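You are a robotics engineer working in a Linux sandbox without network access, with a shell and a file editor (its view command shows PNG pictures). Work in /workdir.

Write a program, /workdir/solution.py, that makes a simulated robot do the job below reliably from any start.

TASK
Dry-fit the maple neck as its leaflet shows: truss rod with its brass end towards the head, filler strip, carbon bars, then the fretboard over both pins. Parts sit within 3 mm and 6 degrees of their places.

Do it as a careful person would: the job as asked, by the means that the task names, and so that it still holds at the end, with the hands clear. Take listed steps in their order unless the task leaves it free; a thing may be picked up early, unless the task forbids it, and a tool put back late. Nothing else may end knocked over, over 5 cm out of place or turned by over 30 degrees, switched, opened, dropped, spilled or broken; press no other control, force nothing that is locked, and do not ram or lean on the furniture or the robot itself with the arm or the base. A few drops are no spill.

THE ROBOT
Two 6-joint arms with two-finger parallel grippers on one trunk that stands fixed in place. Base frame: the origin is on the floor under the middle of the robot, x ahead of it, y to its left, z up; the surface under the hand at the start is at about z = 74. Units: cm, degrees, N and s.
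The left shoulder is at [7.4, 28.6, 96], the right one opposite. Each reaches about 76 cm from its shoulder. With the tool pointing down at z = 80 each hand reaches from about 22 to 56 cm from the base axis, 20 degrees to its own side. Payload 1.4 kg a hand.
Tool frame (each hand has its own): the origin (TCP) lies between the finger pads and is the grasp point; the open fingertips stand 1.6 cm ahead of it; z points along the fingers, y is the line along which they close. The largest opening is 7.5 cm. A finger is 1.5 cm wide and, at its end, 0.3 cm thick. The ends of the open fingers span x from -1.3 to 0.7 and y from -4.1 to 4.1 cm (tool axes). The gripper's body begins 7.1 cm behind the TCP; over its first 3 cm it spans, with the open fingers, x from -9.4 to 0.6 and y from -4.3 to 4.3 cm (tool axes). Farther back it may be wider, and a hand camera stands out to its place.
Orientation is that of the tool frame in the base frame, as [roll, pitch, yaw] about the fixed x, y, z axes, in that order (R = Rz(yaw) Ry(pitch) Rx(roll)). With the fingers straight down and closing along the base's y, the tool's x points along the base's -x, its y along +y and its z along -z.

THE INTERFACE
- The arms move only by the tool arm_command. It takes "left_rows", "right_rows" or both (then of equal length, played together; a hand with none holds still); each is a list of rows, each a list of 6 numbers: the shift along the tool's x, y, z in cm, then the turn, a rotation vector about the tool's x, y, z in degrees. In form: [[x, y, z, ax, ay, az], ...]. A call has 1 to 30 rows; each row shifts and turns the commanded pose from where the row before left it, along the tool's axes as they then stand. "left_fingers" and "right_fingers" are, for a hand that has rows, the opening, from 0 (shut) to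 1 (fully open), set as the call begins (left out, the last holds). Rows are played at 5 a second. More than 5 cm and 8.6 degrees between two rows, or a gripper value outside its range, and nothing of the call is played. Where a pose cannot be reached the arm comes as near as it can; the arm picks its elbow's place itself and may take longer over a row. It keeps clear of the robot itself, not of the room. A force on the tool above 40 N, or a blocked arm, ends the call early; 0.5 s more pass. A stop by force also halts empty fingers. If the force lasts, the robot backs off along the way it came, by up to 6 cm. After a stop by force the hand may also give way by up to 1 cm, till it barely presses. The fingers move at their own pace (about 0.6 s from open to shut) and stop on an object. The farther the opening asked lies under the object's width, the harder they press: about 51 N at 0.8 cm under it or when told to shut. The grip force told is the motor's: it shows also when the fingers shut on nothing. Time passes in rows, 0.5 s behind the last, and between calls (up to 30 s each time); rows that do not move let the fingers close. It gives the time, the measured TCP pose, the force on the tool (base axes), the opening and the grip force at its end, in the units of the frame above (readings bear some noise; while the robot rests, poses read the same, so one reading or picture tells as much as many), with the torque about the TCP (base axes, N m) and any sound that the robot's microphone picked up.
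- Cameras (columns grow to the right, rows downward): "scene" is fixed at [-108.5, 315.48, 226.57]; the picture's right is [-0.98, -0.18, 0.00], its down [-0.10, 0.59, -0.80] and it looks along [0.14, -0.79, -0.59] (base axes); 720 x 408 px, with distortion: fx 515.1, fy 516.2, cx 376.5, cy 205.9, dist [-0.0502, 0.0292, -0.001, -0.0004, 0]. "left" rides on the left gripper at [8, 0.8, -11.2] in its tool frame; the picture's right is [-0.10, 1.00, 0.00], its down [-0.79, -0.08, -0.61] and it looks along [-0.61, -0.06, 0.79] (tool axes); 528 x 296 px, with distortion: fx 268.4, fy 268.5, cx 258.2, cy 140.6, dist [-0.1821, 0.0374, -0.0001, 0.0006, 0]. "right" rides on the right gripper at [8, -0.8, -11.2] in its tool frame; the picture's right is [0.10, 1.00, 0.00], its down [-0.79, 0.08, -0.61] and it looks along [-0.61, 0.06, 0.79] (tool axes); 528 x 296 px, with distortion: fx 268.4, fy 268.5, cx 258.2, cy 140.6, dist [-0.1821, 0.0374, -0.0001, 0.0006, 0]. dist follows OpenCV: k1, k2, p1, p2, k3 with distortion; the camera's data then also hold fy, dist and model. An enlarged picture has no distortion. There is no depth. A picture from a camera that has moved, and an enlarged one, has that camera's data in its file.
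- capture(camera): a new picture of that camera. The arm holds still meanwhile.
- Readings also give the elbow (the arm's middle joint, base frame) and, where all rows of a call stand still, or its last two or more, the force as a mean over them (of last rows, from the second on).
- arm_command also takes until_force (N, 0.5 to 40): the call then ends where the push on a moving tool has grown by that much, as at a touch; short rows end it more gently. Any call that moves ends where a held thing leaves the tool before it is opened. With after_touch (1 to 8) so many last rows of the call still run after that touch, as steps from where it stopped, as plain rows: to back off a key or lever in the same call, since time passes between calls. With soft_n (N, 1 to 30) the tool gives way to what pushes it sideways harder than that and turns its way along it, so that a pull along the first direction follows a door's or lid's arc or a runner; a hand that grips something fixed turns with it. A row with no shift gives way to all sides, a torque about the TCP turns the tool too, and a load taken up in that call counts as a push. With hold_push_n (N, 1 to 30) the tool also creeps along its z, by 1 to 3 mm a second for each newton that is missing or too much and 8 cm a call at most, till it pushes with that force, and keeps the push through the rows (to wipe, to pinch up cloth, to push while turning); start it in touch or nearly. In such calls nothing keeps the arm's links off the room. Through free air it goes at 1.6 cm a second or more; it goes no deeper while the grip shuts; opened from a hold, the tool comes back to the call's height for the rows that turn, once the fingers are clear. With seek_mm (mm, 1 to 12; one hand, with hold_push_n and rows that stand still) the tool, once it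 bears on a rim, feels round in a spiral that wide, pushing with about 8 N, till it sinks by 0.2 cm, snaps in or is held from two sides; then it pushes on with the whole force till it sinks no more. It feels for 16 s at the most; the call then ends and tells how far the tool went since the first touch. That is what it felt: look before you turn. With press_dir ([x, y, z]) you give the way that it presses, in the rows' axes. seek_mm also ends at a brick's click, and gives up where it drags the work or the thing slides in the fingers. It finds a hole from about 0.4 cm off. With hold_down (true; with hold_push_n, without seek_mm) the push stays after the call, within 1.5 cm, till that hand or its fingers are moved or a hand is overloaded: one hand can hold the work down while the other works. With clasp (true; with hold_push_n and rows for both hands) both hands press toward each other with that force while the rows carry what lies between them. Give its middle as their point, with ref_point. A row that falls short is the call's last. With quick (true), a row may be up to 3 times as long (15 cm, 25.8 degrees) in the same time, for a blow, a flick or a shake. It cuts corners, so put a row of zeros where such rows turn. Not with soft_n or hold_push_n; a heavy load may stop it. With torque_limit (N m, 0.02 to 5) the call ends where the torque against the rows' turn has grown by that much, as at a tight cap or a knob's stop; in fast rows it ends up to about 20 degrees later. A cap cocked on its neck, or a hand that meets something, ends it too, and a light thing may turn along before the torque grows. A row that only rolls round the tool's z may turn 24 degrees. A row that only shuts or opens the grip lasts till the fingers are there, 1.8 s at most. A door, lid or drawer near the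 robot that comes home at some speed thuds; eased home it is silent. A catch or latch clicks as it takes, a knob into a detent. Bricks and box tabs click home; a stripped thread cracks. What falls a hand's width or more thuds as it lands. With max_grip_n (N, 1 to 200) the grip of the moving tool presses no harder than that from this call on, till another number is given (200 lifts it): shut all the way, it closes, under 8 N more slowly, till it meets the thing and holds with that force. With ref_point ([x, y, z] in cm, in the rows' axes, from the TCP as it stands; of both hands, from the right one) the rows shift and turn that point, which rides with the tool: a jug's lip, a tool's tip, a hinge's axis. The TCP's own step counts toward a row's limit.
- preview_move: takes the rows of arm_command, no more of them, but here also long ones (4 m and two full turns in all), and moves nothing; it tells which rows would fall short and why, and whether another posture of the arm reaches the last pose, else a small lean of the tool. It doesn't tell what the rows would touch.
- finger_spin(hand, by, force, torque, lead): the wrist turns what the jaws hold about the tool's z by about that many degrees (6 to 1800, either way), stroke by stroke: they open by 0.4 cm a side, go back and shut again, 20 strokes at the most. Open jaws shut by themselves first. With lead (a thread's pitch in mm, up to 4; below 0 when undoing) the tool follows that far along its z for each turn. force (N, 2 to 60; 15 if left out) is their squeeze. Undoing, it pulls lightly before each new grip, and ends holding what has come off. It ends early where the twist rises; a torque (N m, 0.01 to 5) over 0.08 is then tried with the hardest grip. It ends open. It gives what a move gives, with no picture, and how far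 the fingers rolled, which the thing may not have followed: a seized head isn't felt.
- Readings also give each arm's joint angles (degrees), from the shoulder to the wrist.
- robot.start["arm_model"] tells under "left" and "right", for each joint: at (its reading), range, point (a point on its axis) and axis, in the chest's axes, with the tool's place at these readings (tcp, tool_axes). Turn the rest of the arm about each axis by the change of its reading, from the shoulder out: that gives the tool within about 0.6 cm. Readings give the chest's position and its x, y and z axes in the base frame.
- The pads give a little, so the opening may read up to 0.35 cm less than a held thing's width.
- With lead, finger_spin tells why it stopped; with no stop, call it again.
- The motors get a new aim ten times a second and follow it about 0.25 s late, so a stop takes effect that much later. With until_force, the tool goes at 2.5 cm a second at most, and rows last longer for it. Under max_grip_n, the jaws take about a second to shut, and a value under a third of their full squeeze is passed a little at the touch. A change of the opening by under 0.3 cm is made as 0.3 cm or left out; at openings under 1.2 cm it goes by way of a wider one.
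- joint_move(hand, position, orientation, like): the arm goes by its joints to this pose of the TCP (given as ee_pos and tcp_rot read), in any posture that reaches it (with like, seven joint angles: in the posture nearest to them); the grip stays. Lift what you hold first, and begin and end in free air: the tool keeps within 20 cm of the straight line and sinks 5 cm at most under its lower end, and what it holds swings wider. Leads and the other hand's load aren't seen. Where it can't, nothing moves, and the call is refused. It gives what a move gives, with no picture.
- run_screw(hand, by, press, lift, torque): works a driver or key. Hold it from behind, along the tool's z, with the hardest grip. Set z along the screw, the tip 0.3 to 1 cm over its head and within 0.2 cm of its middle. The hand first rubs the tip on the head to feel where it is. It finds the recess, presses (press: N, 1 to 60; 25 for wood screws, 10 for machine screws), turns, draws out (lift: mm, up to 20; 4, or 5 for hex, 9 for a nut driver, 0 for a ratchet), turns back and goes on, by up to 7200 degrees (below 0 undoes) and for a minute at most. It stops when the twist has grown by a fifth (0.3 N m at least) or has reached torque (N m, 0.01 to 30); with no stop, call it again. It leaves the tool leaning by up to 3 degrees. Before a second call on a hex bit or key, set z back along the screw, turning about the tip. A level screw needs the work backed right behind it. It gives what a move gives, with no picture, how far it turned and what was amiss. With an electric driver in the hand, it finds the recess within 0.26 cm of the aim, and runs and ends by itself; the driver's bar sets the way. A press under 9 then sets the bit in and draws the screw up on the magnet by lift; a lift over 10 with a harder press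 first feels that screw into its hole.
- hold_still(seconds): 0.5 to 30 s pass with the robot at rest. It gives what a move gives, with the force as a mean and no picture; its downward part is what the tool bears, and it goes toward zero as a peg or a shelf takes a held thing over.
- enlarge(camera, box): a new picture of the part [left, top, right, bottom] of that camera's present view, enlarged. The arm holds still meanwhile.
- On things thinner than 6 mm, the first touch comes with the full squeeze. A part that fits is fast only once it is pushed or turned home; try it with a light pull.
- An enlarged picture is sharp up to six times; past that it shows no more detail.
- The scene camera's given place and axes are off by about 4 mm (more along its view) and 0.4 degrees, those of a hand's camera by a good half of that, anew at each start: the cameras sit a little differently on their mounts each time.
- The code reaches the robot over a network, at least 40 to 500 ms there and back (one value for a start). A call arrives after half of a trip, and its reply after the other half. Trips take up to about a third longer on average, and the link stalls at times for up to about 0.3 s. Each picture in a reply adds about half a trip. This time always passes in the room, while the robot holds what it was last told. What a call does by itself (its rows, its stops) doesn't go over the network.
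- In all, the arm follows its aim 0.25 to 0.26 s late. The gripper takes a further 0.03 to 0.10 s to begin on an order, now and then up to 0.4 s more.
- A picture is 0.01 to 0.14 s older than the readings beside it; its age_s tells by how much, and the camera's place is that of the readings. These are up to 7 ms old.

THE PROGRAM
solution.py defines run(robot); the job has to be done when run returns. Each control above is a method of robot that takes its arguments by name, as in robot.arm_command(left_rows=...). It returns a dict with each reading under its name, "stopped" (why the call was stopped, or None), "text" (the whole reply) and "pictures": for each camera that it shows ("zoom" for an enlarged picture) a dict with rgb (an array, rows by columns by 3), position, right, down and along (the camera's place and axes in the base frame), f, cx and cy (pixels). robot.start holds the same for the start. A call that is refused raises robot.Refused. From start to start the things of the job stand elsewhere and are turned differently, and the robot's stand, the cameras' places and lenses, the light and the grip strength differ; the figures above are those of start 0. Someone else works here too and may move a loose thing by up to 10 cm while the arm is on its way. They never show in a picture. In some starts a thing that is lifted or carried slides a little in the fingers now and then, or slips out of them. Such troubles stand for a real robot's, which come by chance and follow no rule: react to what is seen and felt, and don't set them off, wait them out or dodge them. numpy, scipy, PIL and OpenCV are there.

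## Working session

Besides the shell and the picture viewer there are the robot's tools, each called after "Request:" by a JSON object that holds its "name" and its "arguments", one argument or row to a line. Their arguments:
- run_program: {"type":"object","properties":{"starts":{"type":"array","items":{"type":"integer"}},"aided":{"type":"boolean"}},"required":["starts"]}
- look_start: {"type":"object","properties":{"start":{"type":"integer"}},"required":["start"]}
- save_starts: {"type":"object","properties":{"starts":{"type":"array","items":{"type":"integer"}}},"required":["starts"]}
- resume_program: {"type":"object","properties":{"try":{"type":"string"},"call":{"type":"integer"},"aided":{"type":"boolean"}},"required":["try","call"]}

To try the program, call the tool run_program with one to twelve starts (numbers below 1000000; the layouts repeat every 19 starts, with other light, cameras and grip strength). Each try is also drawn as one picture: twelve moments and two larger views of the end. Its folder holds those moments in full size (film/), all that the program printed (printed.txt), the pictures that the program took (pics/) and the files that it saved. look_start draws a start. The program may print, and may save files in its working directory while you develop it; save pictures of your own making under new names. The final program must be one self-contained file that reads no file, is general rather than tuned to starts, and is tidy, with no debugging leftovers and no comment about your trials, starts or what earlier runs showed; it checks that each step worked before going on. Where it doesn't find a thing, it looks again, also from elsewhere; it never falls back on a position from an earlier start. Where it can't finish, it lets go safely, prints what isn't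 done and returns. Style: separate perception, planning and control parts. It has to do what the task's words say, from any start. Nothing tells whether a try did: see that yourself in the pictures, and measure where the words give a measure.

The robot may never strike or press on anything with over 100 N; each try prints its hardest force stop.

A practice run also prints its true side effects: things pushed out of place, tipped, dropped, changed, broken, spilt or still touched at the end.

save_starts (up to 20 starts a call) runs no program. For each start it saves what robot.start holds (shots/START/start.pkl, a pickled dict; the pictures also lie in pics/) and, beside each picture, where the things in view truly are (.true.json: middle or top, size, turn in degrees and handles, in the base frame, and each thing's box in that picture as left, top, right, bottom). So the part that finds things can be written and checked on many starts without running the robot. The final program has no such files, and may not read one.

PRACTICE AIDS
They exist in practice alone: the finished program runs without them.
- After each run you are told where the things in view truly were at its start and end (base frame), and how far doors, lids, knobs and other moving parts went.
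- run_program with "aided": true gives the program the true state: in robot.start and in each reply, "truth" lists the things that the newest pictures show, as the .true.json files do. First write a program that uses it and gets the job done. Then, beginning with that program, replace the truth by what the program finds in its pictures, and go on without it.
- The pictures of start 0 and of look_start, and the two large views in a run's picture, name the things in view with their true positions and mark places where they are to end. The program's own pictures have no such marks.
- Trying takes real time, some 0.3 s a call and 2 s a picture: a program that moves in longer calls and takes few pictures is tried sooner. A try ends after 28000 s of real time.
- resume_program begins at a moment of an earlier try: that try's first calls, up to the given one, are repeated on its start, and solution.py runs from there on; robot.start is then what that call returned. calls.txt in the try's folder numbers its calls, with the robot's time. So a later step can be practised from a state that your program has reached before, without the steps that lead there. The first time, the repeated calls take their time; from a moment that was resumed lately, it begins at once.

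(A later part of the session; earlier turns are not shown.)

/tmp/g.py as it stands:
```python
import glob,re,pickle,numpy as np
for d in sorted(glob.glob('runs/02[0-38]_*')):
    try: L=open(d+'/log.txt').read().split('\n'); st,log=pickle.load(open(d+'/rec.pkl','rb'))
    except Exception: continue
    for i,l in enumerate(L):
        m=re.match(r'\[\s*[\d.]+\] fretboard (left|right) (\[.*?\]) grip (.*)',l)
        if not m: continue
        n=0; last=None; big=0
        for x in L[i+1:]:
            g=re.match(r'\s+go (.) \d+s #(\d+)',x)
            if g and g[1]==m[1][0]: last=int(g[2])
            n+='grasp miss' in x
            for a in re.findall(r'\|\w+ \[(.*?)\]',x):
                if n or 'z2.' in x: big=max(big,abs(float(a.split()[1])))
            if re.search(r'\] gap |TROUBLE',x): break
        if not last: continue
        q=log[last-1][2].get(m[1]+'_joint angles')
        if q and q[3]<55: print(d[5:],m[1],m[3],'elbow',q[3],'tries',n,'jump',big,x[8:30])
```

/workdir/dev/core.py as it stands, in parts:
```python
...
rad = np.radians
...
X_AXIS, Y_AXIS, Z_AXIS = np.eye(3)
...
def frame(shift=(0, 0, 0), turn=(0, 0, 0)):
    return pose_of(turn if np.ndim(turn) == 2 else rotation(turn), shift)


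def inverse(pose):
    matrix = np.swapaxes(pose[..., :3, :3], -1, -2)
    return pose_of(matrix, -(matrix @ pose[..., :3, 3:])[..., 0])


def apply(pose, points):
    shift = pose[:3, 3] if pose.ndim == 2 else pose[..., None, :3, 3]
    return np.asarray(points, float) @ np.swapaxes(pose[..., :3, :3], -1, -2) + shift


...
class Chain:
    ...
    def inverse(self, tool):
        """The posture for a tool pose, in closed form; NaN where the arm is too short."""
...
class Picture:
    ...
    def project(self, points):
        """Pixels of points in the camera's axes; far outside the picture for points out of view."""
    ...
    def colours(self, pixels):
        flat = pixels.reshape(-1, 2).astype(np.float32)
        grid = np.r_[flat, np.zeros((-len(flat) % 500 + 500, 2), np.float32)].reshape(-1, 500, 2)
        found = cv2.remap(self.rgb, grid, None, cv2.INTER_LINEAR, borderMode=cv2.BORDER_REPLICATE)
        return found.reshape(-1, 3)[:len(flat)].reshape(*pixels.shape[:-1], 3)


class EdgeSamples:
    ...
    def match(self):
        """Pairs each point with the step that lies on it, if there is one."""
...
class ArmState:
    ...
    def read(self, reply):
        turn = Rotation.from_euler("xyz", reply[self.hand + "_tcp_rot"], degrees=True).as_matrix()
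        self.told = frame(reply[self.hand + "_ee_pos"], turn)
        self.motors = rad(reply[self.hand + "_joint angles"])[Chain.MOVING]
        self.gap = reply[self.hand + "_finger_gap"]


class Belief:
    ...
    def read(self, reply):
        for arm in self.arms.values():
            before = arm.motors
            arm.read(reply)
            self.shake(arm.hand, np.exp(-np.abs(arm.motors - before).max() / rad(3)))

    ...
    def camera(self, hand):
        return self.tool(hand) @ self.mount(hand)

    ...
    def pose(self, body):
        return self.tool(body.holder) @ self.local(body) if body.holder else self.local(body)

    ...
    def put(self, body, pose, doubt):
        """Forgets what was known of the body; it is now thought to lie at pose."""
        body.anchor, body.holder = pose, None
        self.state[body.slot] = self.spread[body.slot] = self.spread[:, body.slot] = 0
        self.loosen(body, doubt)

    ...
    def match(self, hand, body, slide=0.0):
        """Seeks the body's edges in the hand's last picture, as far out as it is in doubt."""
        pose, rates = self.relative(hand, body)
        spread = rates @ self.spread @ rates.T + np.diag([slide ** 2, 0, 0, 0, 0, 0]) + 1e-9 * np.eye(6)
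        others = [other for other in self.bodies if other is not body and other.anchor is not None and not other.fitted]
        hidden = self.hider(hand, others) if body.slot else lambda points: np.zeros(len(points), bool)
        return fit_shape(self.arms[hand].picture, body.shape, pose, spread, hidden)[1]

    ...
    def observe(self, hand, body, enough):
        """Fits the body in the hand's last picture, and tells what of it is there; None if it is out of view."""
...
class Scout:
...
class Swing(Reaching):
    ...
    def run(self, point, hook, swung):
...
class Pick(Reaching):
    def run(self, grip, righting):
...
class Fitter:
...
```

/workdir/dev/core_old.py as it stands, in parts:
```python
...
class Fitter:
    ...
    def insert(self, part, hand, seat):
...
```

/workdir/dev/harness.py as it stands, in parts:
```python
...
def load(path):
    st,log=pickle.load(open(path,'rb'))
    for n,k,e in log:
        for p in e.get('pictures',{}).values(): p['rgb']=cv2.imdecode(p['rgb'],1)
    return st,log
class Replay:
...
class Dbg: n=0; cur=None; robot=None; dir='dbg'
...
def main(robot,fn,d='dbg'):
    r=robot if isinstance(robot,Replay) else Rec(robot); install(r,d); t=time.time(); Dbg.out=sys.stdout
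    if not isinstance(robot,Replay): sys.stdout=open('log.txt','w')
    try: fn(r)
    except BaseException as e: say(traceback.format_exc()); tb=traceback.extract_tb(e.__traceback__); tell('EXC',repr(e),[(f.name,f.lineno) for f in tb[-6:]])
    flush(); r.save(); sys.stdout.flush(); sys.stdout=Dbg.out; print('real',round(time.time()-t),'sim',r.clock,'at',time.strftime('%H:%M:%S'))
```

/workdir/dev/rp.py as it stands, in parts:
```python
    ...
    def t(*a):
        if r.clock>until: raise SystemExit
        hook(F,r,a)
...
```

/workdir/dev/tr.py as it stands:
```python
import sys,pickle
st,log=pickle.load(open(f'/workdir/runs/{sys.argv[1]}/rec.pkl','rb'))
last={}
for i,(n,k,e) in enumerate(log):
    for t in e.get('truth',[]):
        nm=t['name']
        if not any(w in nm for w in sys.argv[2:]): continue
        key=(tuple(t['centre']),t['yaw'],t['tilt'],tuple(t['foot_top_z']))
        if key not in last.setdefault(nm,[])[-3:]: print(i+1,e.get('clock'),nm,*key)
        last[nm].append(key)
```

```bash
cd /workdir && sed -i "s/re.search(r'\\\\\] gap |TROUBLE',x)/re.search(r'^\\\\[.....\\\\] (gap |TROUBLE)',x)/" /tmp/g.py && grep -n TROUBLE /tmp/g.py && python3 /tmp/g.py
```

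```text
15:            if re.search(r'^\[.....\] (gap |TROUBLE)',x): break
023_start31 right [-0.52 -0.    1.15] [ 0. 15.  0.] elbow 53.3 tries 3 jump 0.12 gap 5.19
023_start32 right [ 0.27 -0.    1.04] [ 0. 45.  0.] elbow 52.3 tries 3 jump 0.12 gap 5.18
023_start33 right [-0.24 -0.    1.14] [ 0. 25.  0.] elbow 53.2 tries 2 jump 0.09 gap 5.22
023_start35 right [ 0.27 -0.    1.04] [ 0. 45.  0.] elbow 50.2 tries 2 jump 0 gap 5.17
023_start36 left [-3.59 -0.16  0.45] [ 10.65 -44.61  -1.09] elbow 38.8 tries 1 jump 0 TROUBLE the fretboard 
023_start36 left [-3.61 -0.13  0.46] [  9.48 -44.88  -3.93] elbow 30.3 tries 2 jump 0.16 TROUBLE the fretboard 
023_start36 right [ 5.69 -0.19  0.46] [11.81 44.32 -1.75] elbow 42.2 tries 3 jump 0 gap 5.02
023_start38 left [-1.87 -0.    1.13] [  0. -35.   0.] elbow 47.2 tries 2 jump 0.14 gap 5.2
023_start40 right [-0.38 -0.    1.15] [ 0. 20.  0.] elbow 46.6 tries 3 jump 0 gap 5.2
023_start41 right [ 0.27 -0.    1.04] [ 0. 45.  0.] elbow 37.2 tries 2 jump 0.01 gap 5.16
028_start31 right [-0.52 -0.    1.15] [ 0. 15.  0.] elbow 53.6 tries 3 jump 0.11 gap 5.19
028_start32 right [ 0.27 -0.    1.04] [ 0. 45.  0.] elbow 51.7 tries 4 jump 0 gap 5.18
028_start33 right [-0.24 -0.    1.14] [ 0. 25.  0.] elbow 54.0 tries 2 jump 0.08 gap 5.19
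028_start35 right [ 0.27 -0.    1.04] [ 0. 45.  0.] elbow 49.1 tries 3 jump 0 gap 5.17
028_start36 left [-5.52 -0.2   0.51] [ 11.66 -39.34   2.25] elbow 39.5 tries 2 jump 0 gap 5.3
028_start37 right [-0.33 -0.19  0.43] [11.81 44.32 -1.75] elbow 28.0 tries 0 jump 0 TROUBLE the fretboard 
028_start37 right [-0.3  -0.2   0.47] [11.81 44.32 -1.75] elbow 24.8 tries 6 jump 0.57 TROUBLE the right arm 
028_start37 right [-0.22 -0.22  0.55] [11.81 44.32 -1.75] elbow 31.7 tries 2 jump 0.54 TROUBLE the fretboard 
028_start37 right [ 3.69 -0.23  0.46] [12.97 44.   -4.59] elbow 42.4 tries 2 jump 0 gap 5.07
028_start38 left [-1.87 -0.    1.13] [  0. -35.   0.] elbow 48.1 tries 7 jump 0.13 gap 5.2
028_start40 right [-0.38 -0.    1.15] [ 0. 20.  0.] elbow 46.2 tries 2 jump 0 gap 5.2
028_start41 right [-0.3  -0.04  0.6 ] [ 2.4  39.99  0.87] elbow 43.5 tries 5 jump 0.02 gap 5.2
```

```bash
cd /workdir && L=runs/028_start42/log.txt; a=$(grep -n "^\[273.0\] bar" $L | cut -d: -f1); tail -n +$a $L | grep -v "   pic" | cut -c1-175 | head -95; python3 dev/tr.py 028_start42 slotted.fret 'slotted fretboard' | awk '$2>300' | head -50
```

```text
[273.0] bar l there True flush True
   go l 276s #242 [33.9 22.9 94.1] dq [  8.3  18.1 -28.5  12.1   1.1   8.6] eq [-0.1 -0.   0.5 -0.4 -0.1 -0.3] e [-0.06  0.06 -0.19] F [-3.1, 2.4, -1.2] gap 7.48
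   go r 278s #244 [47.3  3.9 91.8] dq [  8.3   5.4 -14.8   1.6  11.6  21.7] eq [-0.1 -0.1  0.3 -0.1  0.1  0.2] e [-0.02 -0.14 -0.06] F [3.2, 1.2, 1.1] gap 7.5
[277.6] candidates [(61.8, array([44.8, 25.5, 75.8]))]
[277.6] ends [{3}, {3}]
[277.6] fretboard left [45.26 25.71 75.82] grip [-0.9  -0.    1.08] [0. 0. 0.]
   go l 285s #250 [46.3 26.3 83.2] dq [ -3.3  37.6 -24.6  -7.1  -9.2 -95.5] eq [-0.3 -0.1 -0.2 -0.2 -0.4 -0.5] e [0.22 0.07 0.08] F [-3.7, 1.2, -0.2] gap 7.48
   go r 287s #251 [56.4  4.7 84.6] dq [ -6.1  17.8  -9.7 -16.7  -7.1  -2.3] eq [ 0.1  0.1 -0.1  0.6 -0.  -0.1] e [-0.2  -0.04 -0.16] F [-5.5, -1.9, -0.3] gap 7.5
[287.0] see [3, 3, 3]
   go l 290s #255 [46.2 26.1 78.8] dq [ 0.3  4.4  3.9 -7.9  0.3  0.3] eq [-0.2 -0.2 -0.  -0.  -0.2 -0.3] e [0.11 0.08 0.16] F [-0.6, 1.2, 1.1] gap 7.48
[290.1] grasp miss [0.02 0.09 1.64]
   go l 292s #257 [46.2 26.  77.2] dq [ 0.1  2.   0.8 -2.4  0.1  0.4] eq [ 0.1  0.  -0.3  0.1  0.2  0.1] e [ 0.1  -0.    0.08] F [0.8, 0.7, 1.6] gap 7.48
[292.2] grasp miss [0.05 0.03 0.09]
[293.8] gap 5.2
   go l 297s #261 [45.9 26.  82.4] dq [ 0.  -6.3 -4.2 10.4  0.  -0.1] eq [-0.   1.2 -0.  -0.2 -0.  -0. ] e [-0.2   0.03 -0.8 ] F [-0.4, 1.2, -3.3] gap 5.2
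[296.6] see [3, 3, 3]
[296.6] fretboard in hand 5.2 [0.02 0.   0.01] [-0.18 -0.22  0.09]
   go r 302s #266 [ 28.9 -27.7  96.8] dq [-26.  -55.9  41.9  56.5  20.9  26. ] eq [ 0.  -0.3  0.1 -0.1  0.1  0.3] e [0.02 0.01 0.06] F [3.1, 0.6, 1.3] gap 7.5
   go l 304s #267 [37.6 16.8 83.8] dq [ 15.5 -11.5  14.6  -2.8  -0.   19.2] eq [-0.1  0.6  0.  -0.4 -0.6 -0.1] e [-0.02 -0.11 -0.39] F [3.6, -1.5, -1.8] gap 5.2
   go r 308s #268 [50.2 -5.4 90.4] dq [ 18.8  38.7 -31.6 -31.6 -27.6 -50.5] eq [ 0.1 -0.2  0.5  0.1 -0.1 -0.1] e [-0.24 -0.03 -0.13] F [-5.7, -2.3, -0.4] gap 7.5
[308.3] see [3, 3, 3]
   go l 311s #272 [37.8 16.8 81.6] dq [ 0.1  1.5  2.3 -4.5  0.7  0.1] eq [-0.1  0.3  0.3 -0.8 -0.3 -0.1] e [ 0.06 -0.04 -0.29] F [0.6, 0.7, 0.9] gap 5.2
   go l 313s #273 [37.6 17.  80.5] dq [ 0.   0.7  1.4 -1.9  0.4  0.1] eq [-0.1  0.3 -0.  -0.1 -0.2 -0.2] e [ 0.    0.03 -0.16] F [-0.2, -0.1, 0.5] gap 5.2
[312.9] hover WW [-0.3  -0.03  0.96 -0.3  -0.01  1.26 -0.29  0.    1.55]
   go l 321s #277 [37.6 17.1 79.9] dq [ 0.3  1.2  0.  -1.   0.6  0.4] eq [-0.1 -0.3  0.2 -0.   0.1 -0.2] e [0.04 0.1  0.14] F [-1.2, 0.9, 3.3] gap 5.2
[321.4] first_pin WW [-0.31  0.11  0.66 -0.31  0.11  0.68 -0.31  0.11  0.7 ]
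   go l 330s #281 [37.6 17.1 79.9] dq [ 0.4  0.7 -0.2 -0.8 -0.1  0.4] eq [-0.3 -0.5 -0.   0.9  0.2 -0.4] e [-0.06  0.34  0.35] F [-0.2, 0.4, 3.7] gap 5.2
[329.7] first_pin WW [-0.29  0.09  0.67 -0.29  0.11  0.68 -0.29  0.14  0.69]
   go l 338s #285 [37.7 17.  79.9] dq [ 0.6  0.8  0.  -1.6 -0.2  0.4] eq [-0.3 -0.6 -0.2  1.7  0.7 -0.2] e [-0.17  0.54  0.56] F [-1.1, 1.3, 5.1] gap 5.2
[338.1] first_pin WW [-0.29  0.09  0.67 -0.29  0.11  0.69 -0.29  0.14  0.7 ]
[338.1] retry board
   go l 340s #288 [37.6 17.4 82.1] dq [ 0.  -3.  -1.7  4.7 -0.   0.1] eq [-0.2  0.4  0.3 -0.3  0.1 -0.4] e [-0.06  0.23 -0.32] F [-0.1, 0.6, -3.2] gap 5.2
[340.4] withdraw WW [-0.4  -0.    2.68 -0.39  0.14  2.74 -0.38  0.28  2.81]
   go l 343s #291 [37.4 17.2 80.6] dq [-0.2  2.2 -0.  -1.2 -0.9  0. ] eq [-0.   0.2  0.1 -0.2  0.2 -0. ] e [-0.04  0.1  -0.16] F [-2.8, 2.0, 0.3] gap 5.2
[342.8] hover WW [-0.53  0.02  0.95 -0.53  0.01  1.31 -0.53  0.    1.67]
   go l 344s #294 [37.4 17.1 80.5] dq [ 0.2 -0.1 -0.1 -0.3  0.2  0.2] eq [-0.   0.2  0.1  0.1 -0.1 -0. ] e [-0.11  0.07 -0.14] F [-0.5, 0.5, 0.1] gap 5.2
[344.3] first_pin/settle WW [-0.47 -0.05  0.88 -0.47 -0.04  1.24 -0.46 -0.04  1.59]
   go l 353s #298 [37.6 17.2 79.9] dq [ 0.3  1.2 -0.1 -1.2  0.5  0.3] eq [-0.1 -0.2 -0.   0.3  0.3 -0.4] e [0.04 0.15 0.16] F [0.3, 1.5, 1.8] gap 5.2
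[352.9] first_pin WW [-0.43  0.06  0.64 -0.42  0.16  0.69 -0.41  0.26  0.75]
   go l 362s #302 [37.6 17.1 79.9] dq [ 0.4  0.6  0.  -1.4 -0.2  0.6] eq [-0.3 -0.3 -0.3  1.5  0.5 -0.6] e [-0.08  0.48  0.42] F [-1.5, 1.1, 4.7] gap 5.2
[361.7] first_pin WW [-0.38 -0.01  0.66 -0.37  0.18  0.69 -0.35  0.37  0.72]
   go l 370s #306 [37.7 17.  79.8] dq [ 0.7  0.8  0.3 -2.  -0.2  0.8] eq [-0.3 -0.7 -0.3  1.9  0.8 -0.6] e [-0.15  0.57  0.64] F [-2.3, 2.9, 5.1] gap 5.2
[370.4] first_pin WW [-0.33 -0.07  0.66 -0.31  0.17  0.7  -0.29  0.42  0.73]
[370.4] retry board
   go l 373s #309 [37.8 17.4 82.2] dq [ 0.  -3.  -1.8  4.7 -0.   0. ] eq [-0.2  0.5 -0.1 -0.1  0.1 -0.3] e [ 0.06  0.17 -0.26] F [0.0, -0.6, -3.8] gap 5.2
[372.8] withdraw WW [-0.31 -0.    2.78 -0.29  0.28  2.83 -0.26  0.56  2.89]
   go l 375s #312 [37.7 17.  80.7] dq [-0.3  2.6 -0.6 -0.8 -1.5  0.4] eq [-0.1  0.1 -0.3  0.2  0.  -0.1] e [0.1  0.03 0.04] F [-0.2, 0.3, 1.4] gap 5.2
[375.2] hover WW [-0.2   0.13  1.24 -0.19  0.12  1.54 -0.19  0.1   1.83]
   go l 377s #315 [37.6 16.7 80.4] dq [ 0.2  0.4  0.2 -0.4 -0.1  0.2] eq [ 0.1  0.1 -0.2  0.1 -0.1  0. ] e [-0.03 -0.11  0.01] F [0.3, 0.6, 0.3] gap 5.2
[376.7] first_pin/settle WW [-0.13 -0.18  0.94 -0.12 -0.15  1.27 -0.12 -0.11  1.59]
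   go l 378s #318 [37.7 17.2 80.4] dq [ 0.  -0.1  0.2 -0.2  0.4  0.1] eq [-0.2  0.1 -0.2  0.2  0.3  0.3] e [0.06 0.14 0.03] F [-1.9, 0.7, -0.5] gap 5.2
[378.3] first_pin/settle WW [-0.2   0.24  0.82 -0.21  0.07  1.22 -0.22 -0.1   1.62]
   go l 380s #321 [37.6 16.9 80.3] dq [ 0.1 -0.1  0.2 -0.2 -0.2 -0.3] eq [ 0.   0.3 -0.2  0.2 -0.1 -0. ] e [-0.08  0.01 -0.09] F [0.4, 0.7, -0.2] gap 5.2
[379.9] first_pin/settle WW [-0.23 -0.05  0.68 -0.22 -0.03  1.12 -0.22 -0.01  1.57]
   go l 389s #325 [37.7 16.8 79.6] dq [ 0.2  0.9  0.2 -1.1  0.4  0.4] eq [-0.1  0.1 -0.1 -0.1  0.1 -0.4] e [ 0.12  0.08 -0.03] F [-2.1, 1.6, 0.2] gap 5.2
[388.6] first_pin WW [-0.09 -0.05  0.   -0.07  0.07  0.43 -0.06  0.18  0.85]
   go l 394s #328 [37.9 17.  79.5] dq [-0.4 -0.1  1.4 -2.  -1.1 -0.2] eq [ 0.2  0.1 -1.3  1.5  0.7 -0.2] e [ 0.24 -0.03  0.47] F [1.4, -1.1, 5.8] gap 5.2
[393.6] second_pin WW [-0.01 -0.06  0.1   0.01  0.14  0.4   0.03  0.34  0.7 ]
   go l 399s #331 [37.9 17.  79.5] dq [-0.4 -0.1  2.5 -3.1 -1.4  0.4] eq [ 0.1 -0.4 -1.6  2.1  0.8 -0.6] e [0.39 0.05 0.89] F [0.8, -2.7, 9.1] gap 5.2
[399.2] second_pin WW [-0.01 -0.07  0.11  0.01  0.14  0.4   0.03  0.35  0.68]
[399.2] retry board
   go l 402s #334 [37.9 17.  81.9] dq [ 0.1 -3.  -1.7  4.6  0.   0. ] eq [-0.1  0.4 -0.1 -0.1  0.3 -0.4] e [ 0.09  0.16 -0.21] F [0.4, -0.7, -6.1] gap 5.2
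[401.5] withdraw WW [-0.01 -0.24  2.2   0.03  0.13  2.53  0.06  0.49  2.85]
   go l 404s #337 [37.6 17.1 80.8] dq [ 0.   0.4  2.3 -2.8 -0.2  0.8] eq [-0.1 -0.  -0.2  0.1 -0.1 -0. ] e [0.08 0.01 0.07] F [0.5, 1.5, 0.9] gap 5.2
[403.7] hover WW [-0.34  0.1   1.3  -0.34  0.05  1.55 -0.34 -0.    1.8 ]
   go l 405s #340 [37.5 17.  80.3] dq [ 0.2  0.6  0.1 -0.5  0.1 -0. ] eq [ 0.   0.   0.  -0.  -0.1  0.1] e [-0.02 -0.04 -0.02] F [0.9, 0.7, 0.8] gap 5.2
[405.2] first_pin/settle WW [-0.32  0.    0.82 -0.33 -0.04  1.13 -0.33 -0.08  1.44]
   go l 416s #344 [37.6 17.1 79.9] dq [ 0.3  1.2 -0.  -0.9  0.6  0.2] eq [-0.2 -0.4  0.   0.2  0.1 -0.2] e [0.08 0.13 0.22] F [-1.0, 0.8, 2.6] gap 5.2
[415.8] first_pin WW [-0.3   0.13  0.64 -0.3   0.14  0.69 -0.3   0.16  0.75]
   go l 426s #348 [37.7 17.  79.8] dq [ 0.5  0.7 -0.  -0.9 -0.2  0.4] eq [-0.4 -0.4 -0.3  1.1  0.4 -0.4] e [0.01 0.41 0.41] F [-1.1, 1.7, 4.3] gap 5.2
[426.3] first_pin WW [-0.28  0.06  0.67 -0.28  0.14  0.69 -0.27  0.22  0.72]
   go l 437s #352 [37.7 16.9 79.8] dq [ 0.7  0.7  0.3 -1.8 -0.4  0.5] eq [-0.3 -0.6 -0.5  1.8  0.8 -0.4] e [-0.03  0.51  0.67] F [0.6, 1.5, 5.5] gap 5.2
[436.9] first_pin WW [-0.25 -0.14  0.66 -0.23  0.07  0.69 -0.21  0.28  0.73]
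[436.9] retry board
   go l 439s #355 [37.8 17.2 82.1] dq [ 0.1 -2.9 -1.7  4.6 -0.  -0. ] eq [-0.1  0.5 -0.1 -0.2  0.2 -0.4] e [ 0.1   0.13 -0.28] F [-0.8, 0.6, -5.0] gap 5.2
[439.4] withdraw WW [-0.18 -0.17  2.74 -0.16  0.14  2.77 -0.13  0.44  2.8 ]
[439.4] TROUBLE the fretboard did not go over its pins
   go l 442s #358 [37.8 17.3 85.7] dq [ 0.  -3.8 -3.8  7.7 -0.   0. ] eq [-0.1  0.8 -0.2 -0.1  0.1 -0.2] e [ 0.04  0.14 -0.41] F [0.0, -0.7, -3.8] gap 5.2
   go l 443s #359 [37.8 16.9 84. ] dq [-0.1  2.   0.4 -2.1 -1.   0.8] eq [-0.   0.4 -0.2  0.2 -0.1  0.1] e [-0.08  0.   -0.17] F [-4.5, 1.4, -0.5] gap 5.2
   go r 444s #360 [50.6 -5.7 90.2] dq [-0.5 -0.3 -0.1  0.4  0.3  0.4] eq [-0.   0.3  0.1  0.   0.  -0.4] e [-0.03 -0.08 -0.32] F [-3.4, -1.2, -0.8] gap 7.5
[444.4] see [3, 3, 3]
   go l 447s #364 [37.7 16.8 81.8] dq [ 0.   2.   2.1 -4.1  0.2  0. ] eq [ 0.   0.3 -0.2  0.1  0.  -0.1] e [ 0.01 -0.01 -0.09] F [-1.9, 3.0, 0.5] gap 5.2
   go l 449s #365 [37.7 16.9 80.7] dq [-0.1  0.6  1.9 -2.7  0.  -0. ] eq [-0.1  0.1 -0.2 -0.1 -0.  -0.2] e [ 0.12 -0.02 -0.01] F [0.8, 1.1, 0.1] gap 5.2
[449.0] hover WW [-0.16  0.01  1.25 -0.16  0.05  1.45 -0.15  0.09  1.64]
   go l 450s #368 [37.5 17.  80.3] dq [ 0.1  0.3  0.1 -0.   0.1  0.3] eq [ 0.1  0.1  0.1 -0.1  0.2 -0.2] e [-0.03  0.02 -0.06] F [-0.5, 1.5, 0.1] gap 5.2
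[450.5] first_pin/settle WW [-0.36 -0.11  0.66 -0.35 -0.04  1.12 -0.34  0.02  1.57]
   go l 452s #371 [37.6 17.1 80.3] dq [-0.1 -0.1 -0.1 -0.2 -0.3  0.1] eq [ 0.1  0.1  0.2 -0.1 -0.  -0. ] e [-0.13  0.02 -0.1 ] F [-1.7, 0.0, -0.1] gap 5.2
[452.2] first_pin/settle WW [-0.26 -0.    0.73 -0.27 -0.06  1.07 -0.27 -0.11  1.41]
   go l 461s #375 [37.7 16.9 79.8] dq [ 0.2  0.9 -0.2 -0.7  0.5  0.2] eq [-0.1 -0.   0.  -0.1  0.  -0.2] e [0.07 0.03 0.02] F [-2.4, 2.5, 1.0] gap 5.2
[460.7] first_pin WW [-0.1   0.05  0.48 -0.1   0.13  0.61 -0.09  0.2   0.74]
   go l 469s #379 [37.7 16.7 79.5] dq [ 0.5  0.  -0.  -0.   0.6  0.8] eq [-0.   0.4  0.1 -0.6  0.  -0.1] e [ 0.07 -0.   -0.28] F [1.7, 0.2, -0.3] gap 5.2
[469.0] first_pin WW [ 0.01 -0.07  0.09  0.02 -0.03  0.31  0.02  0.01  0.53]
   go l 473s #382 [37.8 16.8 79.3] dq [-0.1 -0.4  1.1 -1.6 -0.2 -0.2] eq [ 0.1  0.3 -0.6  0.7  0.1  0.1] e [ 0.03 -0.05  0.09] F [3.8, -3.1, 1.7] gap 5.2
[473.4] second_pin WW [ 0.07 -0.08  0.11  0.07 -0.04  0.16  0.07  0.    0.22]
   go l 479s #387 [37.6 16.7 85.4] dq [-0.  -6.2 -5.1 11.2 -0.   0. ] eq [-0.1  0.   0.   0.3 -0.2 -0.5] e [-0.09  0.1  -0.01] F [-0.3, 0.3, -2.8] gap 7.1
265 None slotted fretboard (46.2, 25.8, 80.6) -49.0 1 (80.1, 81.2)
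266 301.6 slotted fretboard (46.2, 25.8, 80.7) -49.0 1 (80.1, 81.3)
267 303.7 slotted fretboard (38.0, 16.9, 82.2) -45.0 1 (81.4, 83.0)
268 308.3 slotted fretboard (38.0, 16.9, 82.2) -45.0 1 (81.4, 82.9)
272 311.1 slotted fretboard (38.2, 16.9, 80.0) -45.0 0 (79.6, 80.5)
273 312.9 slotted fretboard (38.0, 17.2, 78.9) -45.0 1 (78.3, 79.6)
276 319.8 slotted fretboard (38.0, 17.3, 78.3) -45.0 1 (77.9, 78.7)
288 340.4 slotted fretboard (38.0, 17.3, 80.4) -45.0 1 (80.0, 80.8)
291 342.8 slotted fretboard (37.8, 17.3, 79.0) -45.0 1 (78.3, 79.6)
294 344.3 slotted fretboard (37.8, 17.3, 78.9) -45.0 1 (78.2, 79.5)
297 351.3 slotted fretboard (38.0, 17.4, 78.3) -45.0 1 (77.9, 78.7)
305 368.7 slotted fretboard (38.1, 17.3, 78.3) -46.0 2 (77.9, 78.8)
309 372.8 slotted fretboard (38.2, 17.4, 80.5) -46.0 2 (80.0, 80.9)
312 375.2 slotted fretboard (38.1, 17.2, 79.2) -45.0 1 (78.6, 79.8)
315 376.7 slotted fretboard (38.0, 16.9, 78.9) -45.0 1 (78.3, 79.5)
318 378.3 slotted fretboard (38.1, 17.2, 78.9) -45.0 1 (78.1, 79.6)
321 379.9 slotted fretboard (38.0, 17.1, 78.8) -45.0 1 (78.0, 79.5)
324 386.8 slotted fretboard (38.2, 17.0, 78.1) -45.0 1 (77.5, 78.8)
325 388.6 slotted fretboard (38.2, 17.0, 78.0) -45.0 1 (77.4, 78.7)
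328 393.6 slotted fretboard (38.3, 17.1, 78.0) -45.0 1 (77.4, 78.7)
334 401.5 slotted fretboard (38.3, 17.0, 80.2) -46.0 1 (79.5, 80.8)
337 403.7 slotted fretboard (38.0, 17.2, 79.2) -45.0 1 (78.6, 79.7)
340 405.2 slotted fretboard (37.9, 17.2, 78.8) -45.0 1 (78.1, 79.4)
343 412.2 slotted fretboard (38.1, 17.3, 78.3) -45.0 0 (78.0, 78.7)
347 422.7 slotted fretboard (38.1, 17.3, 78.3) -45.0 1 (78.0, 78.7)
348 426.3 slotted fretboard (38.1, 17.3, 78.3) -45.0 1 (77.9, 78.7)
351 433.3 slotted fretboard (38.1, 17.2, 78.3) -46.0 1 (77.9, 78.7)
355 439.4 slotted fretboard (38.2, 17.2, 80.4) -46.0 1 (80.0, 80.8)
358 441.8 slotted fretboard (38.1, 17.2, 84.0) -46.0 1 (83.5, 84.6)
359 443.0 slotted fretboard (38.1, 16.9, 82.5) -45.0 1 (81.8, 83.1)
364 447.0 slotted fretboard (38.1, 16.9, 80.2) -45.0 1 (79.5, 80.9)
365 449.0 slotted fretboard (38.1, 17.1, 79.1) -45.0 1 (78.6, 79.7)
368 450.5 slotted fretboard (37.9, 17.2, 78.8) -45.0 1 (78.0, 79.6)
371 452.2 slotted fretboard (38.0, 17.1, 78.7) -45.0 1 (78.1, 79.4)
374 459.1 slotted fretboard (38.2, 17.1, 78.3) -45.0 0 (77.9, 78.7)
375 460.7 slotted fretboard (38.2, 17.1, 78.2) -45.0 0 (77.8, 78.7)
378 467.6 slotted fretboard (38.2, 17.0, 77.9) -45.0 1 (77.4, 78.5)
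379 469.0 slotted fretboard (38.2, 16.9, 77.9) -45.0 1 (77.4, 78.5)
382 473.4 slotted fretboard (38.2, 16.9, 77.8) -45.0 1 (77.4, 78.2)
386 476.3 slotted fretboard (38.2, 16.9, 77.7) -45.0 0 (77.4, 78.1)
```

```bash
cd /workdir && L=runs/028_start38/log.txt; awk -F'[][]' '/^\[/ && $2>100 && $2<160' $L | cut -c1-175; python3 dev/tr.py 028_start38 filler | tail -12; ls start0 start0/pics; cat start0/pics/*true* 2>/dev/null | head -5; grep -rl "place" shots/0 2>/dev/null | head
```

```text
[102.1] see [3, 2, 3]
[105.9] grasp miss [-0.03  0.08  1.48]
[108.4] grasp miss [-0.08  0.02  0.06]
[110.3] gap 0.46
[113.6] see [3, 2, 3]
[113.6] filler strip in hand 0.46 [-0.08 -0.    0.01] [-0.14  0.3  -0.13]
[127.2] see [3, 2, 3]
[130.7] hover sW [0.59 0.29 1.09 0.59 0.23 1.3  0.59 0.17 1.51]
[133.0] enter/settle sW [ 0.34 -0.13  0.19  0.34 -0.08  0.56  0.33 -0.02  0.93]
[135.1] enter/settle sW [ 0.19 -0.04  0.28  0.18 -0.01  0.49  0.18  0.03  0.7 ]
[140.3] TROUBLE the right arm did not finish a move: stopped in row 13 (right hand): the held thing left the tool; the commanded pose is now the measured one
[151.8]    colour r 53 [ 0.34 -0.55]
[154.9]    colour l 15 [ 0.47 -0.58]
[154.9] rims [np.float64(1.0), np.float64(1.0)]
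[158.5]    colour r 13 [ 0.45 -0.51]
[158.5] rims [np.float64(1.0), np.float64(1.0)]
[158.5] filler r there True flush True
1 2.1 mahogany filler strip (24.7, -9.8, 75.5) -96.0 0 (75.2, 75.8)
28 38.1 mahogany filler strip (24.6, -9.9, 75.5) -96.0 0 (75.2, 75.8)
85 110.3 mahogany filler strip (24.7, -9.9, 75.5) -96.0 0 (75.2, 75.8)
87 113.6 mahogany filler strip (24.6, -9.6, 81.6) -96.0 1 (81.1, 82.1)
89 None mahogany filler strip (24.6, -9.5, 81.6) -96.0 1 (81.1, 82.1)
92 121.3 mahogany filler strip (24.7, -9.5, 81.7) -96.0 1 (81.1, 82.2)
93 124.4 mahogany filler strip (44.1, -0.5, 82.3) -90.0 0 (81.9, 82.7)
98 130.7 mahogany filler strip (44.2, -0.5, 79.0) -90.0 1 (78.5, 79.5)
101 133.0 mahogany filler strip (43.9, -0.3, 78.3) -90.0 1 (77.6, 78.9)
103 None mahogany filler strip (43.9, -0.3, 78.2) -90.0 1 (77.6, 78.9)
104 135.1 mahogany filler strip (44.0, -0.1, 78.2) -90.0 1 (77.7, 78.7)
107 139.4 mahogany filler strip (44.0, -0.3, 77.1) -90.0 0 (76.8, 77.4)
start0:
pics

start0/pics:
000_left.json
000_left.png
000_right.json
000_right.png
000_scene.json
000_scene.png
```

View /workdir/runs/028_start38/film.png

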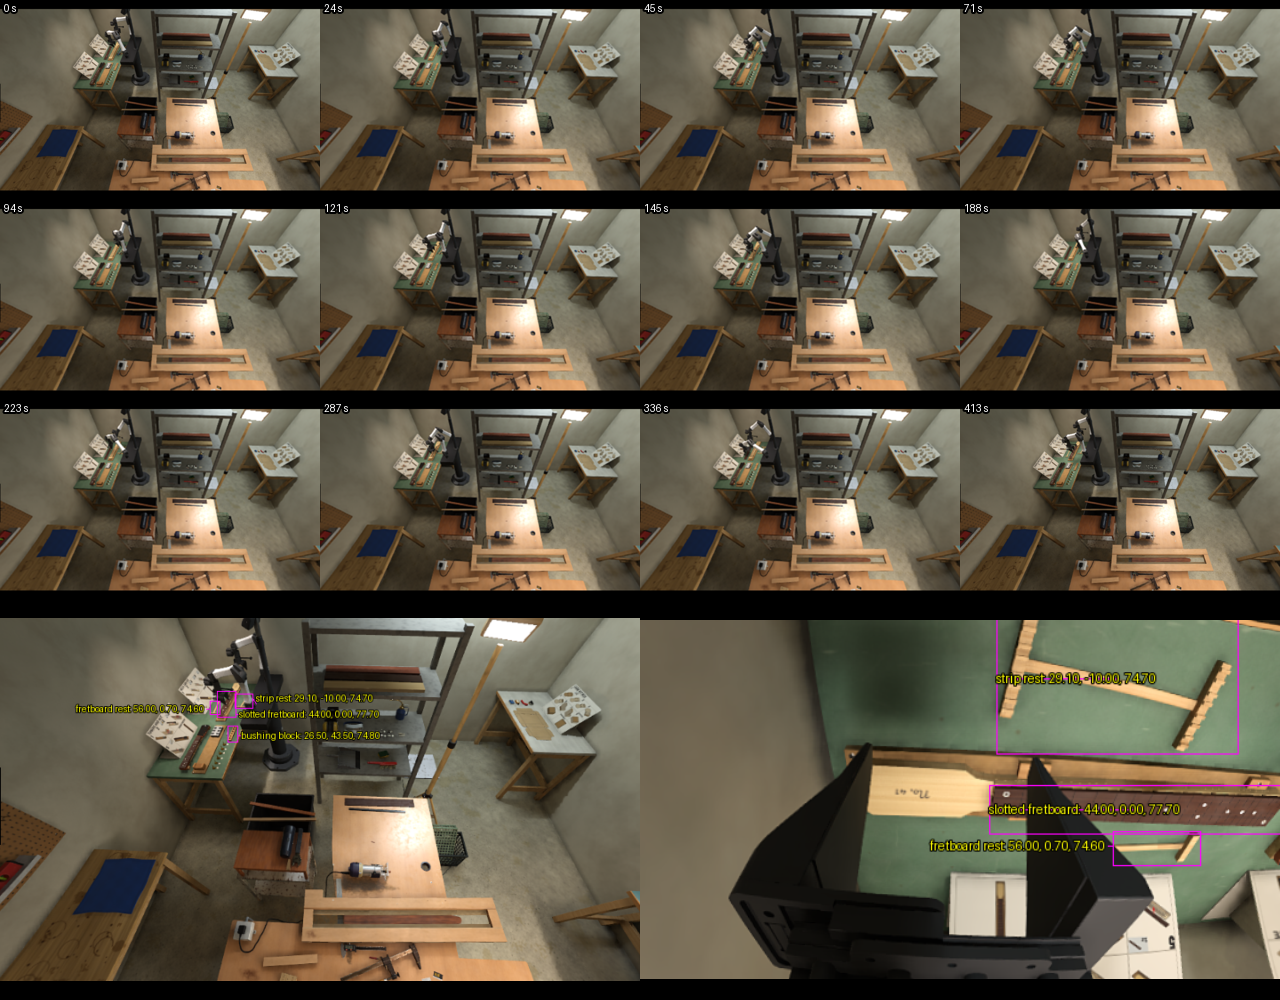

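```bash
cd /workdir && for s in 39 41; do L=runs/028_start$s/log.txt; grep -v "   pic" $L | grep -B9 "TROUBLE" | cut -c1-185; done; python3 dev/tr.py 028_start39 'slotted fretboard' | awk '$2>360 && $2<480' | head -24;  python3 dev/tr.py 028_start41 'slotted fretboard' | awk '$2>515 && $2<580' | head
```

```text
   go r 358s #255 [ 45.1 -41.1  83.1] dq [ 15.2  49.2 -30.5   2.7  -6.5 -73.1] eq [-0.  -0.1 -0.1  0.3 -0.3 -0.4] e [0.01 0.05 0.14] F [-4.3, 0.9, 0.9] gap 7.49
   go l 360s #256 [ 51.9 -14.   89.1] dq [-19.5   6.9 -11.    3.5 -26.  -21.6] eq [-0.1  0.1 -0.1  0.2 -0.  -0.1] e [ 0.02  0.07 -0.07] F [-3.2, 1.4, 0.8] gap 7.49
[360.5] see [3, 3, 3]
   go r 364s #260 [ 45.2 -41.2  78.7] dq [-0.   4.4  3.9 -8.4  0.2  0.5] eq [-0.2 -0.3 -0.1  0.1 -0.1  0. ] e [ 0.06 -0.1   0.23] F [-0.1, -0.7, 1.9] gap 7.49
[364.2] grasp miss [ 0.05 -0.03  1.75]
   go r 367s #262 [ 45.2 -41.3  77. ] dq [ 0.   2.   0.9 -2.8  0.2 -0. ] eq [ 0.1 -0.1  0.2 -0.3  0.1 -0.3] e [ 0.07 -0.01 -0.01] F [0.5, -0.7, 1.6] gap 7.49
[366.7] grasp miss [0.06 0.01 0.01]
[368.6] gap 5.22
   go r 372s #267 [ 45.1 -41.4  81. ] dq [-0.1 -6.4 -4.1 10.3 -0.   0. ] eq [-0.1  2.5  0.9 -2.9  0.1  0.2] e [ 0.07 -0.07 -2.1 ] F [-0.3, -0.4, -0.7] gap 0.0
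[372.2] TROUBLE the right arm did not finish a move: stopped in row 7 (right hand): the held thing left the tool; the commanded pose is now the measured one
--
[406.2]   roll 15 -> 1 [ 43.26 -42.16  75.82] 107.9
[406.2]   roll -15 -> 1 [ 43.26 -42.16  75.83] 107.1
[406.2] see [3, 3, 3]
   go r 413s #298 [ 44.8 -41.1  78.6] dq [-0.1  4.2  4.  -8.3 -0.1  0.1] eq [-0.1 -0.2  0.1 -0.2 -0.1 -0.1] e [ 0.03 -0.07  0.04] F [0.1, -0.1, 2.3] gap 7.49
[412.8] grasp miss [-0.   -0.05  1.56]
   go r 415s #300 [ 44.8 -41.2  77.1] dq [ 0.   1.8  0.7 -2.4  0.3  0.2] eq [-0.  -0.  -0.1  0.1  0.   0.3] e [ 0.03 -0.02  0.07] F [0.1, -0.5, 2.2] gap 7.49
[415.3] grasp miss [ 0.08 -0.05  0.07]
[417.1] gap 5.22
   go r 421s #305 [ 44.7 -41.2  82.2] dq [-0.  -6.5 -4.  10.4 -0.1  0. ] eq [ 0.3  1.   0.7 -1.6  0.2  0.1] e [ 0.04  0.12 -0.98] F [0.2, -1.0, 0.6] gap 0.0
[421.0] TROUBLE the right arm did not finish a move: stopped in row 9 (right hand): the held thing left the tool; the commanded pose is now the measured one
[525.8] see [3, 3, 3]
   go r 530s #411 [48.7 -6.6 81.3] dq [ 0.5  2.5  6.6 -8.6  0.7  1. ] eq [-0.1 -0.5 -0.1 -0.4 -0.7 -0. ] e [0.27 0.29 0.5 ] F [0.0, 0.4, 2.2] gap 7.52
[530.0] grasp miss [-0.45  0.22  2.09]
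   go r 533s #413 [48.6 -6.7 79.6] dq [ 0.   1.6  1.5 -2.1  0.5 -0.2] eq [-0.   0.1 -0.7  0.3 -0.4  0.1] e [0.18 0.19 0.27] F [0.8, -0.2, 2.5] gap 7.52
[532.6] grasp miss [-0.37  0.07  0.33]
   go r 536s #415 [48.4 -6.6 79.2] dq [ 0.1 -0.1  0.7 -0.5  0.5 -0.1] eq [ 0.1  0.3 -0.2 -0.1 -0.3  0.4] e [-0.01  0.23 -0.09] F [-3.0, -1.4, 1.2] gap 7.52
[535.7] grasp miss [-0.4  -0.09 -0.05]
[537.8] gap 5.2
   go r 542s #420 [48.5 -6.6 84.8] dq [ 0.2 -3.8 -7.  10.7 -0.   0.2] eq [ 0.1  0.5 -0.1 -0.2  0.3 -0. ] e [ 0.03 -0.   -0.38] F [2.1, 0.6, -0.6] gap 0.0
[542.5] TROUBLE the right arm did not finish a move: stopped in row 10 (right hand): the held thing left the tool; the commanded pose is now the measured one
264 368.6 slotted fretboard (44.4, -41.7, 75.5) -135.0 0 (75.2, 75.9)
266 371.3 slotted fretboard (44.1, -41.6, 75.5) -135.0 0 (75.2, 75.8)
302 417.1 slotted fretboard (44.1, -41.6, 75.5) -135.0 0 (75.2, 75.9)
304 420.1 slotted fretboard (44.0, -41.6, 75.5) -135.0 0 (75.2, 75.8)
342 467.8 slotted fretboard (43.9, -41.5, 75.5) -135.0 0 (75.2, 75.9)
344 471.0 slotted fretboard (43.6, -41.4, 80.8) -135.0 1 (80.3, 81.3)
349 474.4 slotted fretboard (38.0, -31.0, 82.3) -135.0 1 (81.5, 83.1)
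354 479.7 slotted fretboard (38.1, -31.1, 80.2) -135.0 1 (79.5, 80.9)
417 537.8 slotted fretboard (48.2, -7.3, 78.1) -90.0 1 (77.4, 78.7)
419 541.5 slotted fretboard (48.2, -7.4, 78.1) -89.0 1 (77.4, 78.7)
```

```bash
cd /workdir && cat dev/rp.py; cat > /tmp/dumpf.py <<'EOF'
import sys,os; sys.path.insert(0,'/workdir/dev'); sys.path.insert(0,'/tmp/c028')
os.environ['OMP_NUM_THREADS']='1'
from harness import *
import copy
s=sys.argv[1]; out=[]
orig=Scout.lies_flush
def lf(self,hand,strip):
    r=orig(self,hand,strip)
    if strip.kind=='filler':
        T=[t for t in Dbg.robot.last.get('truth',[]) if 'filler' in t['name']]
        out.append((hand,copy.deepcopy(self.belief),T))
        if len(out)==2: pickle.dump(out,open(f'/tmp/fil_{s}.pkl','wb')); raise SystemExit('done')
    return r
Scout.lies_flush=lf
main(Replay(f'runs/028_start{s}/rec.pkl'),lambda r:Fitter(r).run(),f'/tmp/dbg{s}')
EOF
(for s in 31 32 33 34 35 36; do python3 /tmp/dumpf.py $s | tail -2; done > /tmp/o1.txt 2>&1 &) ; for s in 38 39 40 41 42 37; do python3 /tmp/dumpf.py $s | tail -2; done; cat /tmp/o1.txt; ls /tmp/fil_*
```

```text
"""replay with a hook on tell: from rp import *; replay(run, hook, until)"""
import sys; sys.path.insert(0,'/workdir/dev')
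from harness import *
def replay(run,hook,until=1e9,board=False,sayhook=None):
    r=Replay('/workdir/runs/'+run+'/rec.pkl'); F=Fitter(r); core.caller=caller
    if board: F.parts=F.parts[4:]
    def t(*a):
        if r.clock>until: raise SystemExit
        hook(F,r,a)
    core.tell=t; core.say=(lambda *a:sayhook(F,r,a)) if sayhook else (lambda *a:None)
    try: F.run()
    except (SystemExit,Trouble) as e: print(run,'end',e)
    return F
[158.5] EXC SystemExit('done') [('main', 67), ('<lambda>', 15), ('run', 2085), ('fit', 2069), ('check', 1924), ('lf', 12)]
real 11 sim 158.5 at 05:54:33
[181.3] EXC SystemExit('done') [('main', 67), ('<lambda>', 15), ('run', 2085), ('fit', 2069), ('check', 1924), ('lf', 12)]
real 11 sim 181.3 at 05:54:45
[186.9] EXC SystemExit('done') [('main', 67), ('<lambda>', 15), ('run', 2085), ('fit', 2069), ('check', 1924), ('lf', 12)]
real 14 sim 186.9 at 05:55:01
[233.3] EXC SystemExit('done') [('main', 67), ('<lambda>', 15), ('run', 2085), ('fit', 2069), ('check', 1924), ('lf', 12)]
real 21 sim 233.3 at 05:55:24
[142.4] EXC SystemExit('done') [('main', 67), ('<lambda>', 15), ('run', 2085), ('fit', 2069), ('check', 1924), ('lf', 12)]
real 15 sim 142.4 at 05:55:40
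[314.0] EXC SystemExit('done') [('main', 67), ('<lambda>', 15), ('run', 2085), ('fit', 2069), ('check', 1924), ('lf', 12)]
real 51 sim 314.0 at 05:56:33
[155.2] EXC SystemExit('done') [('main', 67), ('<lambda>', 15), ('run', 2085), ('fit', 2069), ('check', 1924), ('lf', 12)]
real 12 sim 155.2 at 05:54:34
[189.0] EXC SystemExit('done') [('main', 67), ('<lambda>', 15), ('run', 2085), ('fit', 2069), ('check', 1924), ('lf', 12)]
real 12 sim 189.0 at 05:54:47
[151.2] EXC SystemExit('done') [('main', 67), ('<lambda>', 15), ('run', 2085), ('fit', 2069), ('check', 1924), ('lf', 12)]
real 15 sim 151.2 at 05:55:02
[187.5] EXC SystemExit('done') [('main', 67), ('<lambda>', 15), ('run', 2085), ('fit', 2069), ('check', 1924), ('lf', 12)]
real 18 sim 187.5 at 05:55:22
[130.0] EXC SystemExit('done') [('main', 67), ('<lambda>', 15), ('run', 2085), ('fit', 2069), ('check', 1924), ('lf', 12)]
real 17 sim 130.0 at 05:55:40
[127.8] EXC SystemExit('done') [('main', 67), ('<lambda>', 15), ('run', 2085), ('fit', 2069), ('check', 1924), ('lf', 12)]
real 18 sim 127.8 at 05:55:59
/tmp/fil_31.pkl
/tmp/fil_32.pkl
/tmp/fil_33.pkl
/tmp/fil_34.pkl
/tmp/fil_35.pkl
/tmp/fil_36.pkl
/tmp/fil_37.pkl
/tmp/fil_38.pkl
/tmp/fil_39.pkl
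/tmp/fil_40.pkl
/tmp/fil_41.pkl
/tmp/fil_42.pkl
```

```bash
cd /workdir && cat > /tmp/g.py <<'EOF'
import sys; sys.path.insert(0,'/workdir/dev')
from harness import *
NECK={31:(44,-10,-90),32:(49,-5,-90),33:(44,-5,-90),34:(44,-10,-90),35:(49,-5,-90),36:(54,0,-90),37:(54,-10,-90),38:(44,0,-90),39:(38.2,-31.1,-135),40:(49,-10,-90),41:(49,-5,-90),42:(38.2,17,-45)}
ims=[]
for s in range(31,43):
    for hand,B,T in pickle.load(open(f'/tmp/fil_{s}.pkl','rb')):
        neck,f=B.bodies[0],B.bodies[2]; f.fitted=False
        N=frame((*NECK[s][:2],77.4),rad(NECK[s][2])*Z_AXIS); tx=apply(inverse(N),T[0]['centre'])[0]
        B.put(f,B.pose(neck)@frame(f.seat),(0.3,0.03,0.03,1,0.1,0.1))
        sm=B.match(hand,f); v=B.observe(hand,f,0.6)
        cam=apply(inverse(B.pose(neck)),B.camera(hand)[:3,3])
        print(s,hand[0],'cam',cam.round(0),'true %.2f'%tx,'est %.2f'%(inverse(B.pose(neck))@B.pose(f))[0,3],v,'q %.2f %.2f'%(sm.quality,sm.end_quality),(~sm.long).sum())
        # rectified strip round the end
        e=np.sign(cam[0]); X,Y=np.meshgrid(e*20.3+np.arange(-2,2,.02),np.arange(-1,1,.02)); pic=B.arms[hand].picture
        px=pic.project(apply(inverse(B.camera(hand))@B.pose(neck),np.dstack([X,Y,0*X-.02])))
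        im=np.clip(pic.colours(px)*1.3,0,255).astype(np.uint8)[...,::-1].copy(); c=int(100+tx/.02); im[:25,c]=(0,255,0); im[-25:,c]=(0,255,0); cv2.putText(im,f'{s}{"heel" if e<0 else "head"}',(2,12),0,.4,(255,255,255)); ims.append(im)
cv2.imwrite('v/s.png',np.vstack([np.hstack(ims[i:i+6]) for i in range(0,24,6)]))
EOF
python3 /tmp/g.py
```

```text
Traceback (most recent call last):
  File "/tmp/g.py", line 12, in <module>
    print(s,hand[0],'cam',cam.round(0),'true %.2f'%tx,'est %.2f'%(inverse(B.pose(neck))@B.pose(f))[0,3],v,'q %.2f %.2f'%(sm.quality,sm.end_quality),(~sm.long).sum())
                                                                                                                         ^^^^^^^^^^
AttributeError: 'NoneType' object has no attribute 'quality'
```

View /workdir/v/s.png

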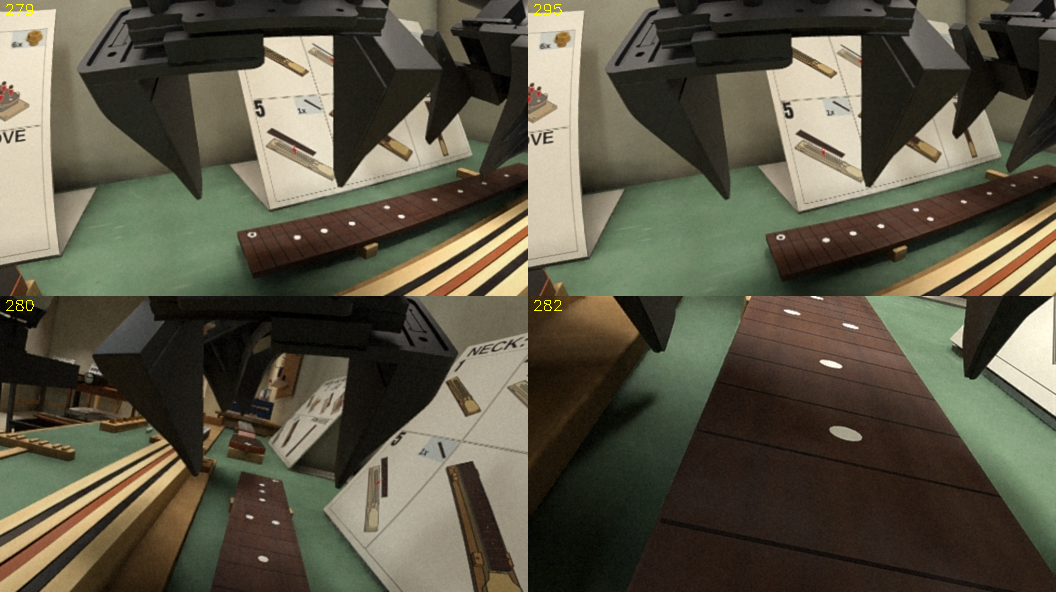

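```bash
cd /workdir && python3 - <<'EOF'
s=open('/tmp/g.py').read()
a=s.index("        sm=B.match"); b=s.index("        # rectified")
s=s[:a]+"        cam=apply(inverse(B.pose(neck)),B.camera(hand)[:3,3]); print(s,hand[0],cam.round(0),round(tx,2),end='; ')\n"+s[b:]
s=s.replace('np.arange(-2,2,.02),np.arange(-1,1,.02)','np.arange(-1.5,1.5,.0125),np.arange(-.8,.8,.0125)').replace('int(100+tx/.02)','int(120+tx/.0125)')
open('/tmp/g.py','w').write(s)
EOF
python3 /tmp/g.py
```

```text
31 l [-29. -16.  13.] -0.2; 31 r [ 23. -16.  16.] -0.2; 32 l [-29. -16.  13.] -0.2; 32 r [ 23. -15.  16.] -0.2; 33 r [ 24. -16.  16.] 0.0; 33 l [-27. -14.  16.] 0.0; 34 l [-28. -17.  13.] -0.1; 34 r [ 24. -15.  16.] -0.1; 35 l [-24. -18.  13.] -0.1; 35 r [ 23. -16.  16.] -0.1; 36 r [ 24. -18.  13.] -0.1; 36 l [-24. -16.  16.] -0.1; 37 l [-25. -18.  14.] 0.0; 37 r [ 23. -16.  16.] 0.0; 38 l [-24. -16.  17.] 0.3; 38 r [ 23. -16.  16.] 0.3; 39 l [-30. -18.  10.] -0.07; 39 r [ 26. -11.  19.] -0.07; 40 l [-29. -16.  13.] 0.0; 40 r [ 24. -15.  16.] 0.0; 41 l [-24. -18.  13.] -0.1; 41 r [ 23. -16.  16.] -0.1; 42 r [ 29. -17.  13.] -0.07; 42 l [-21.  -6.  22.] -0.07; 
```

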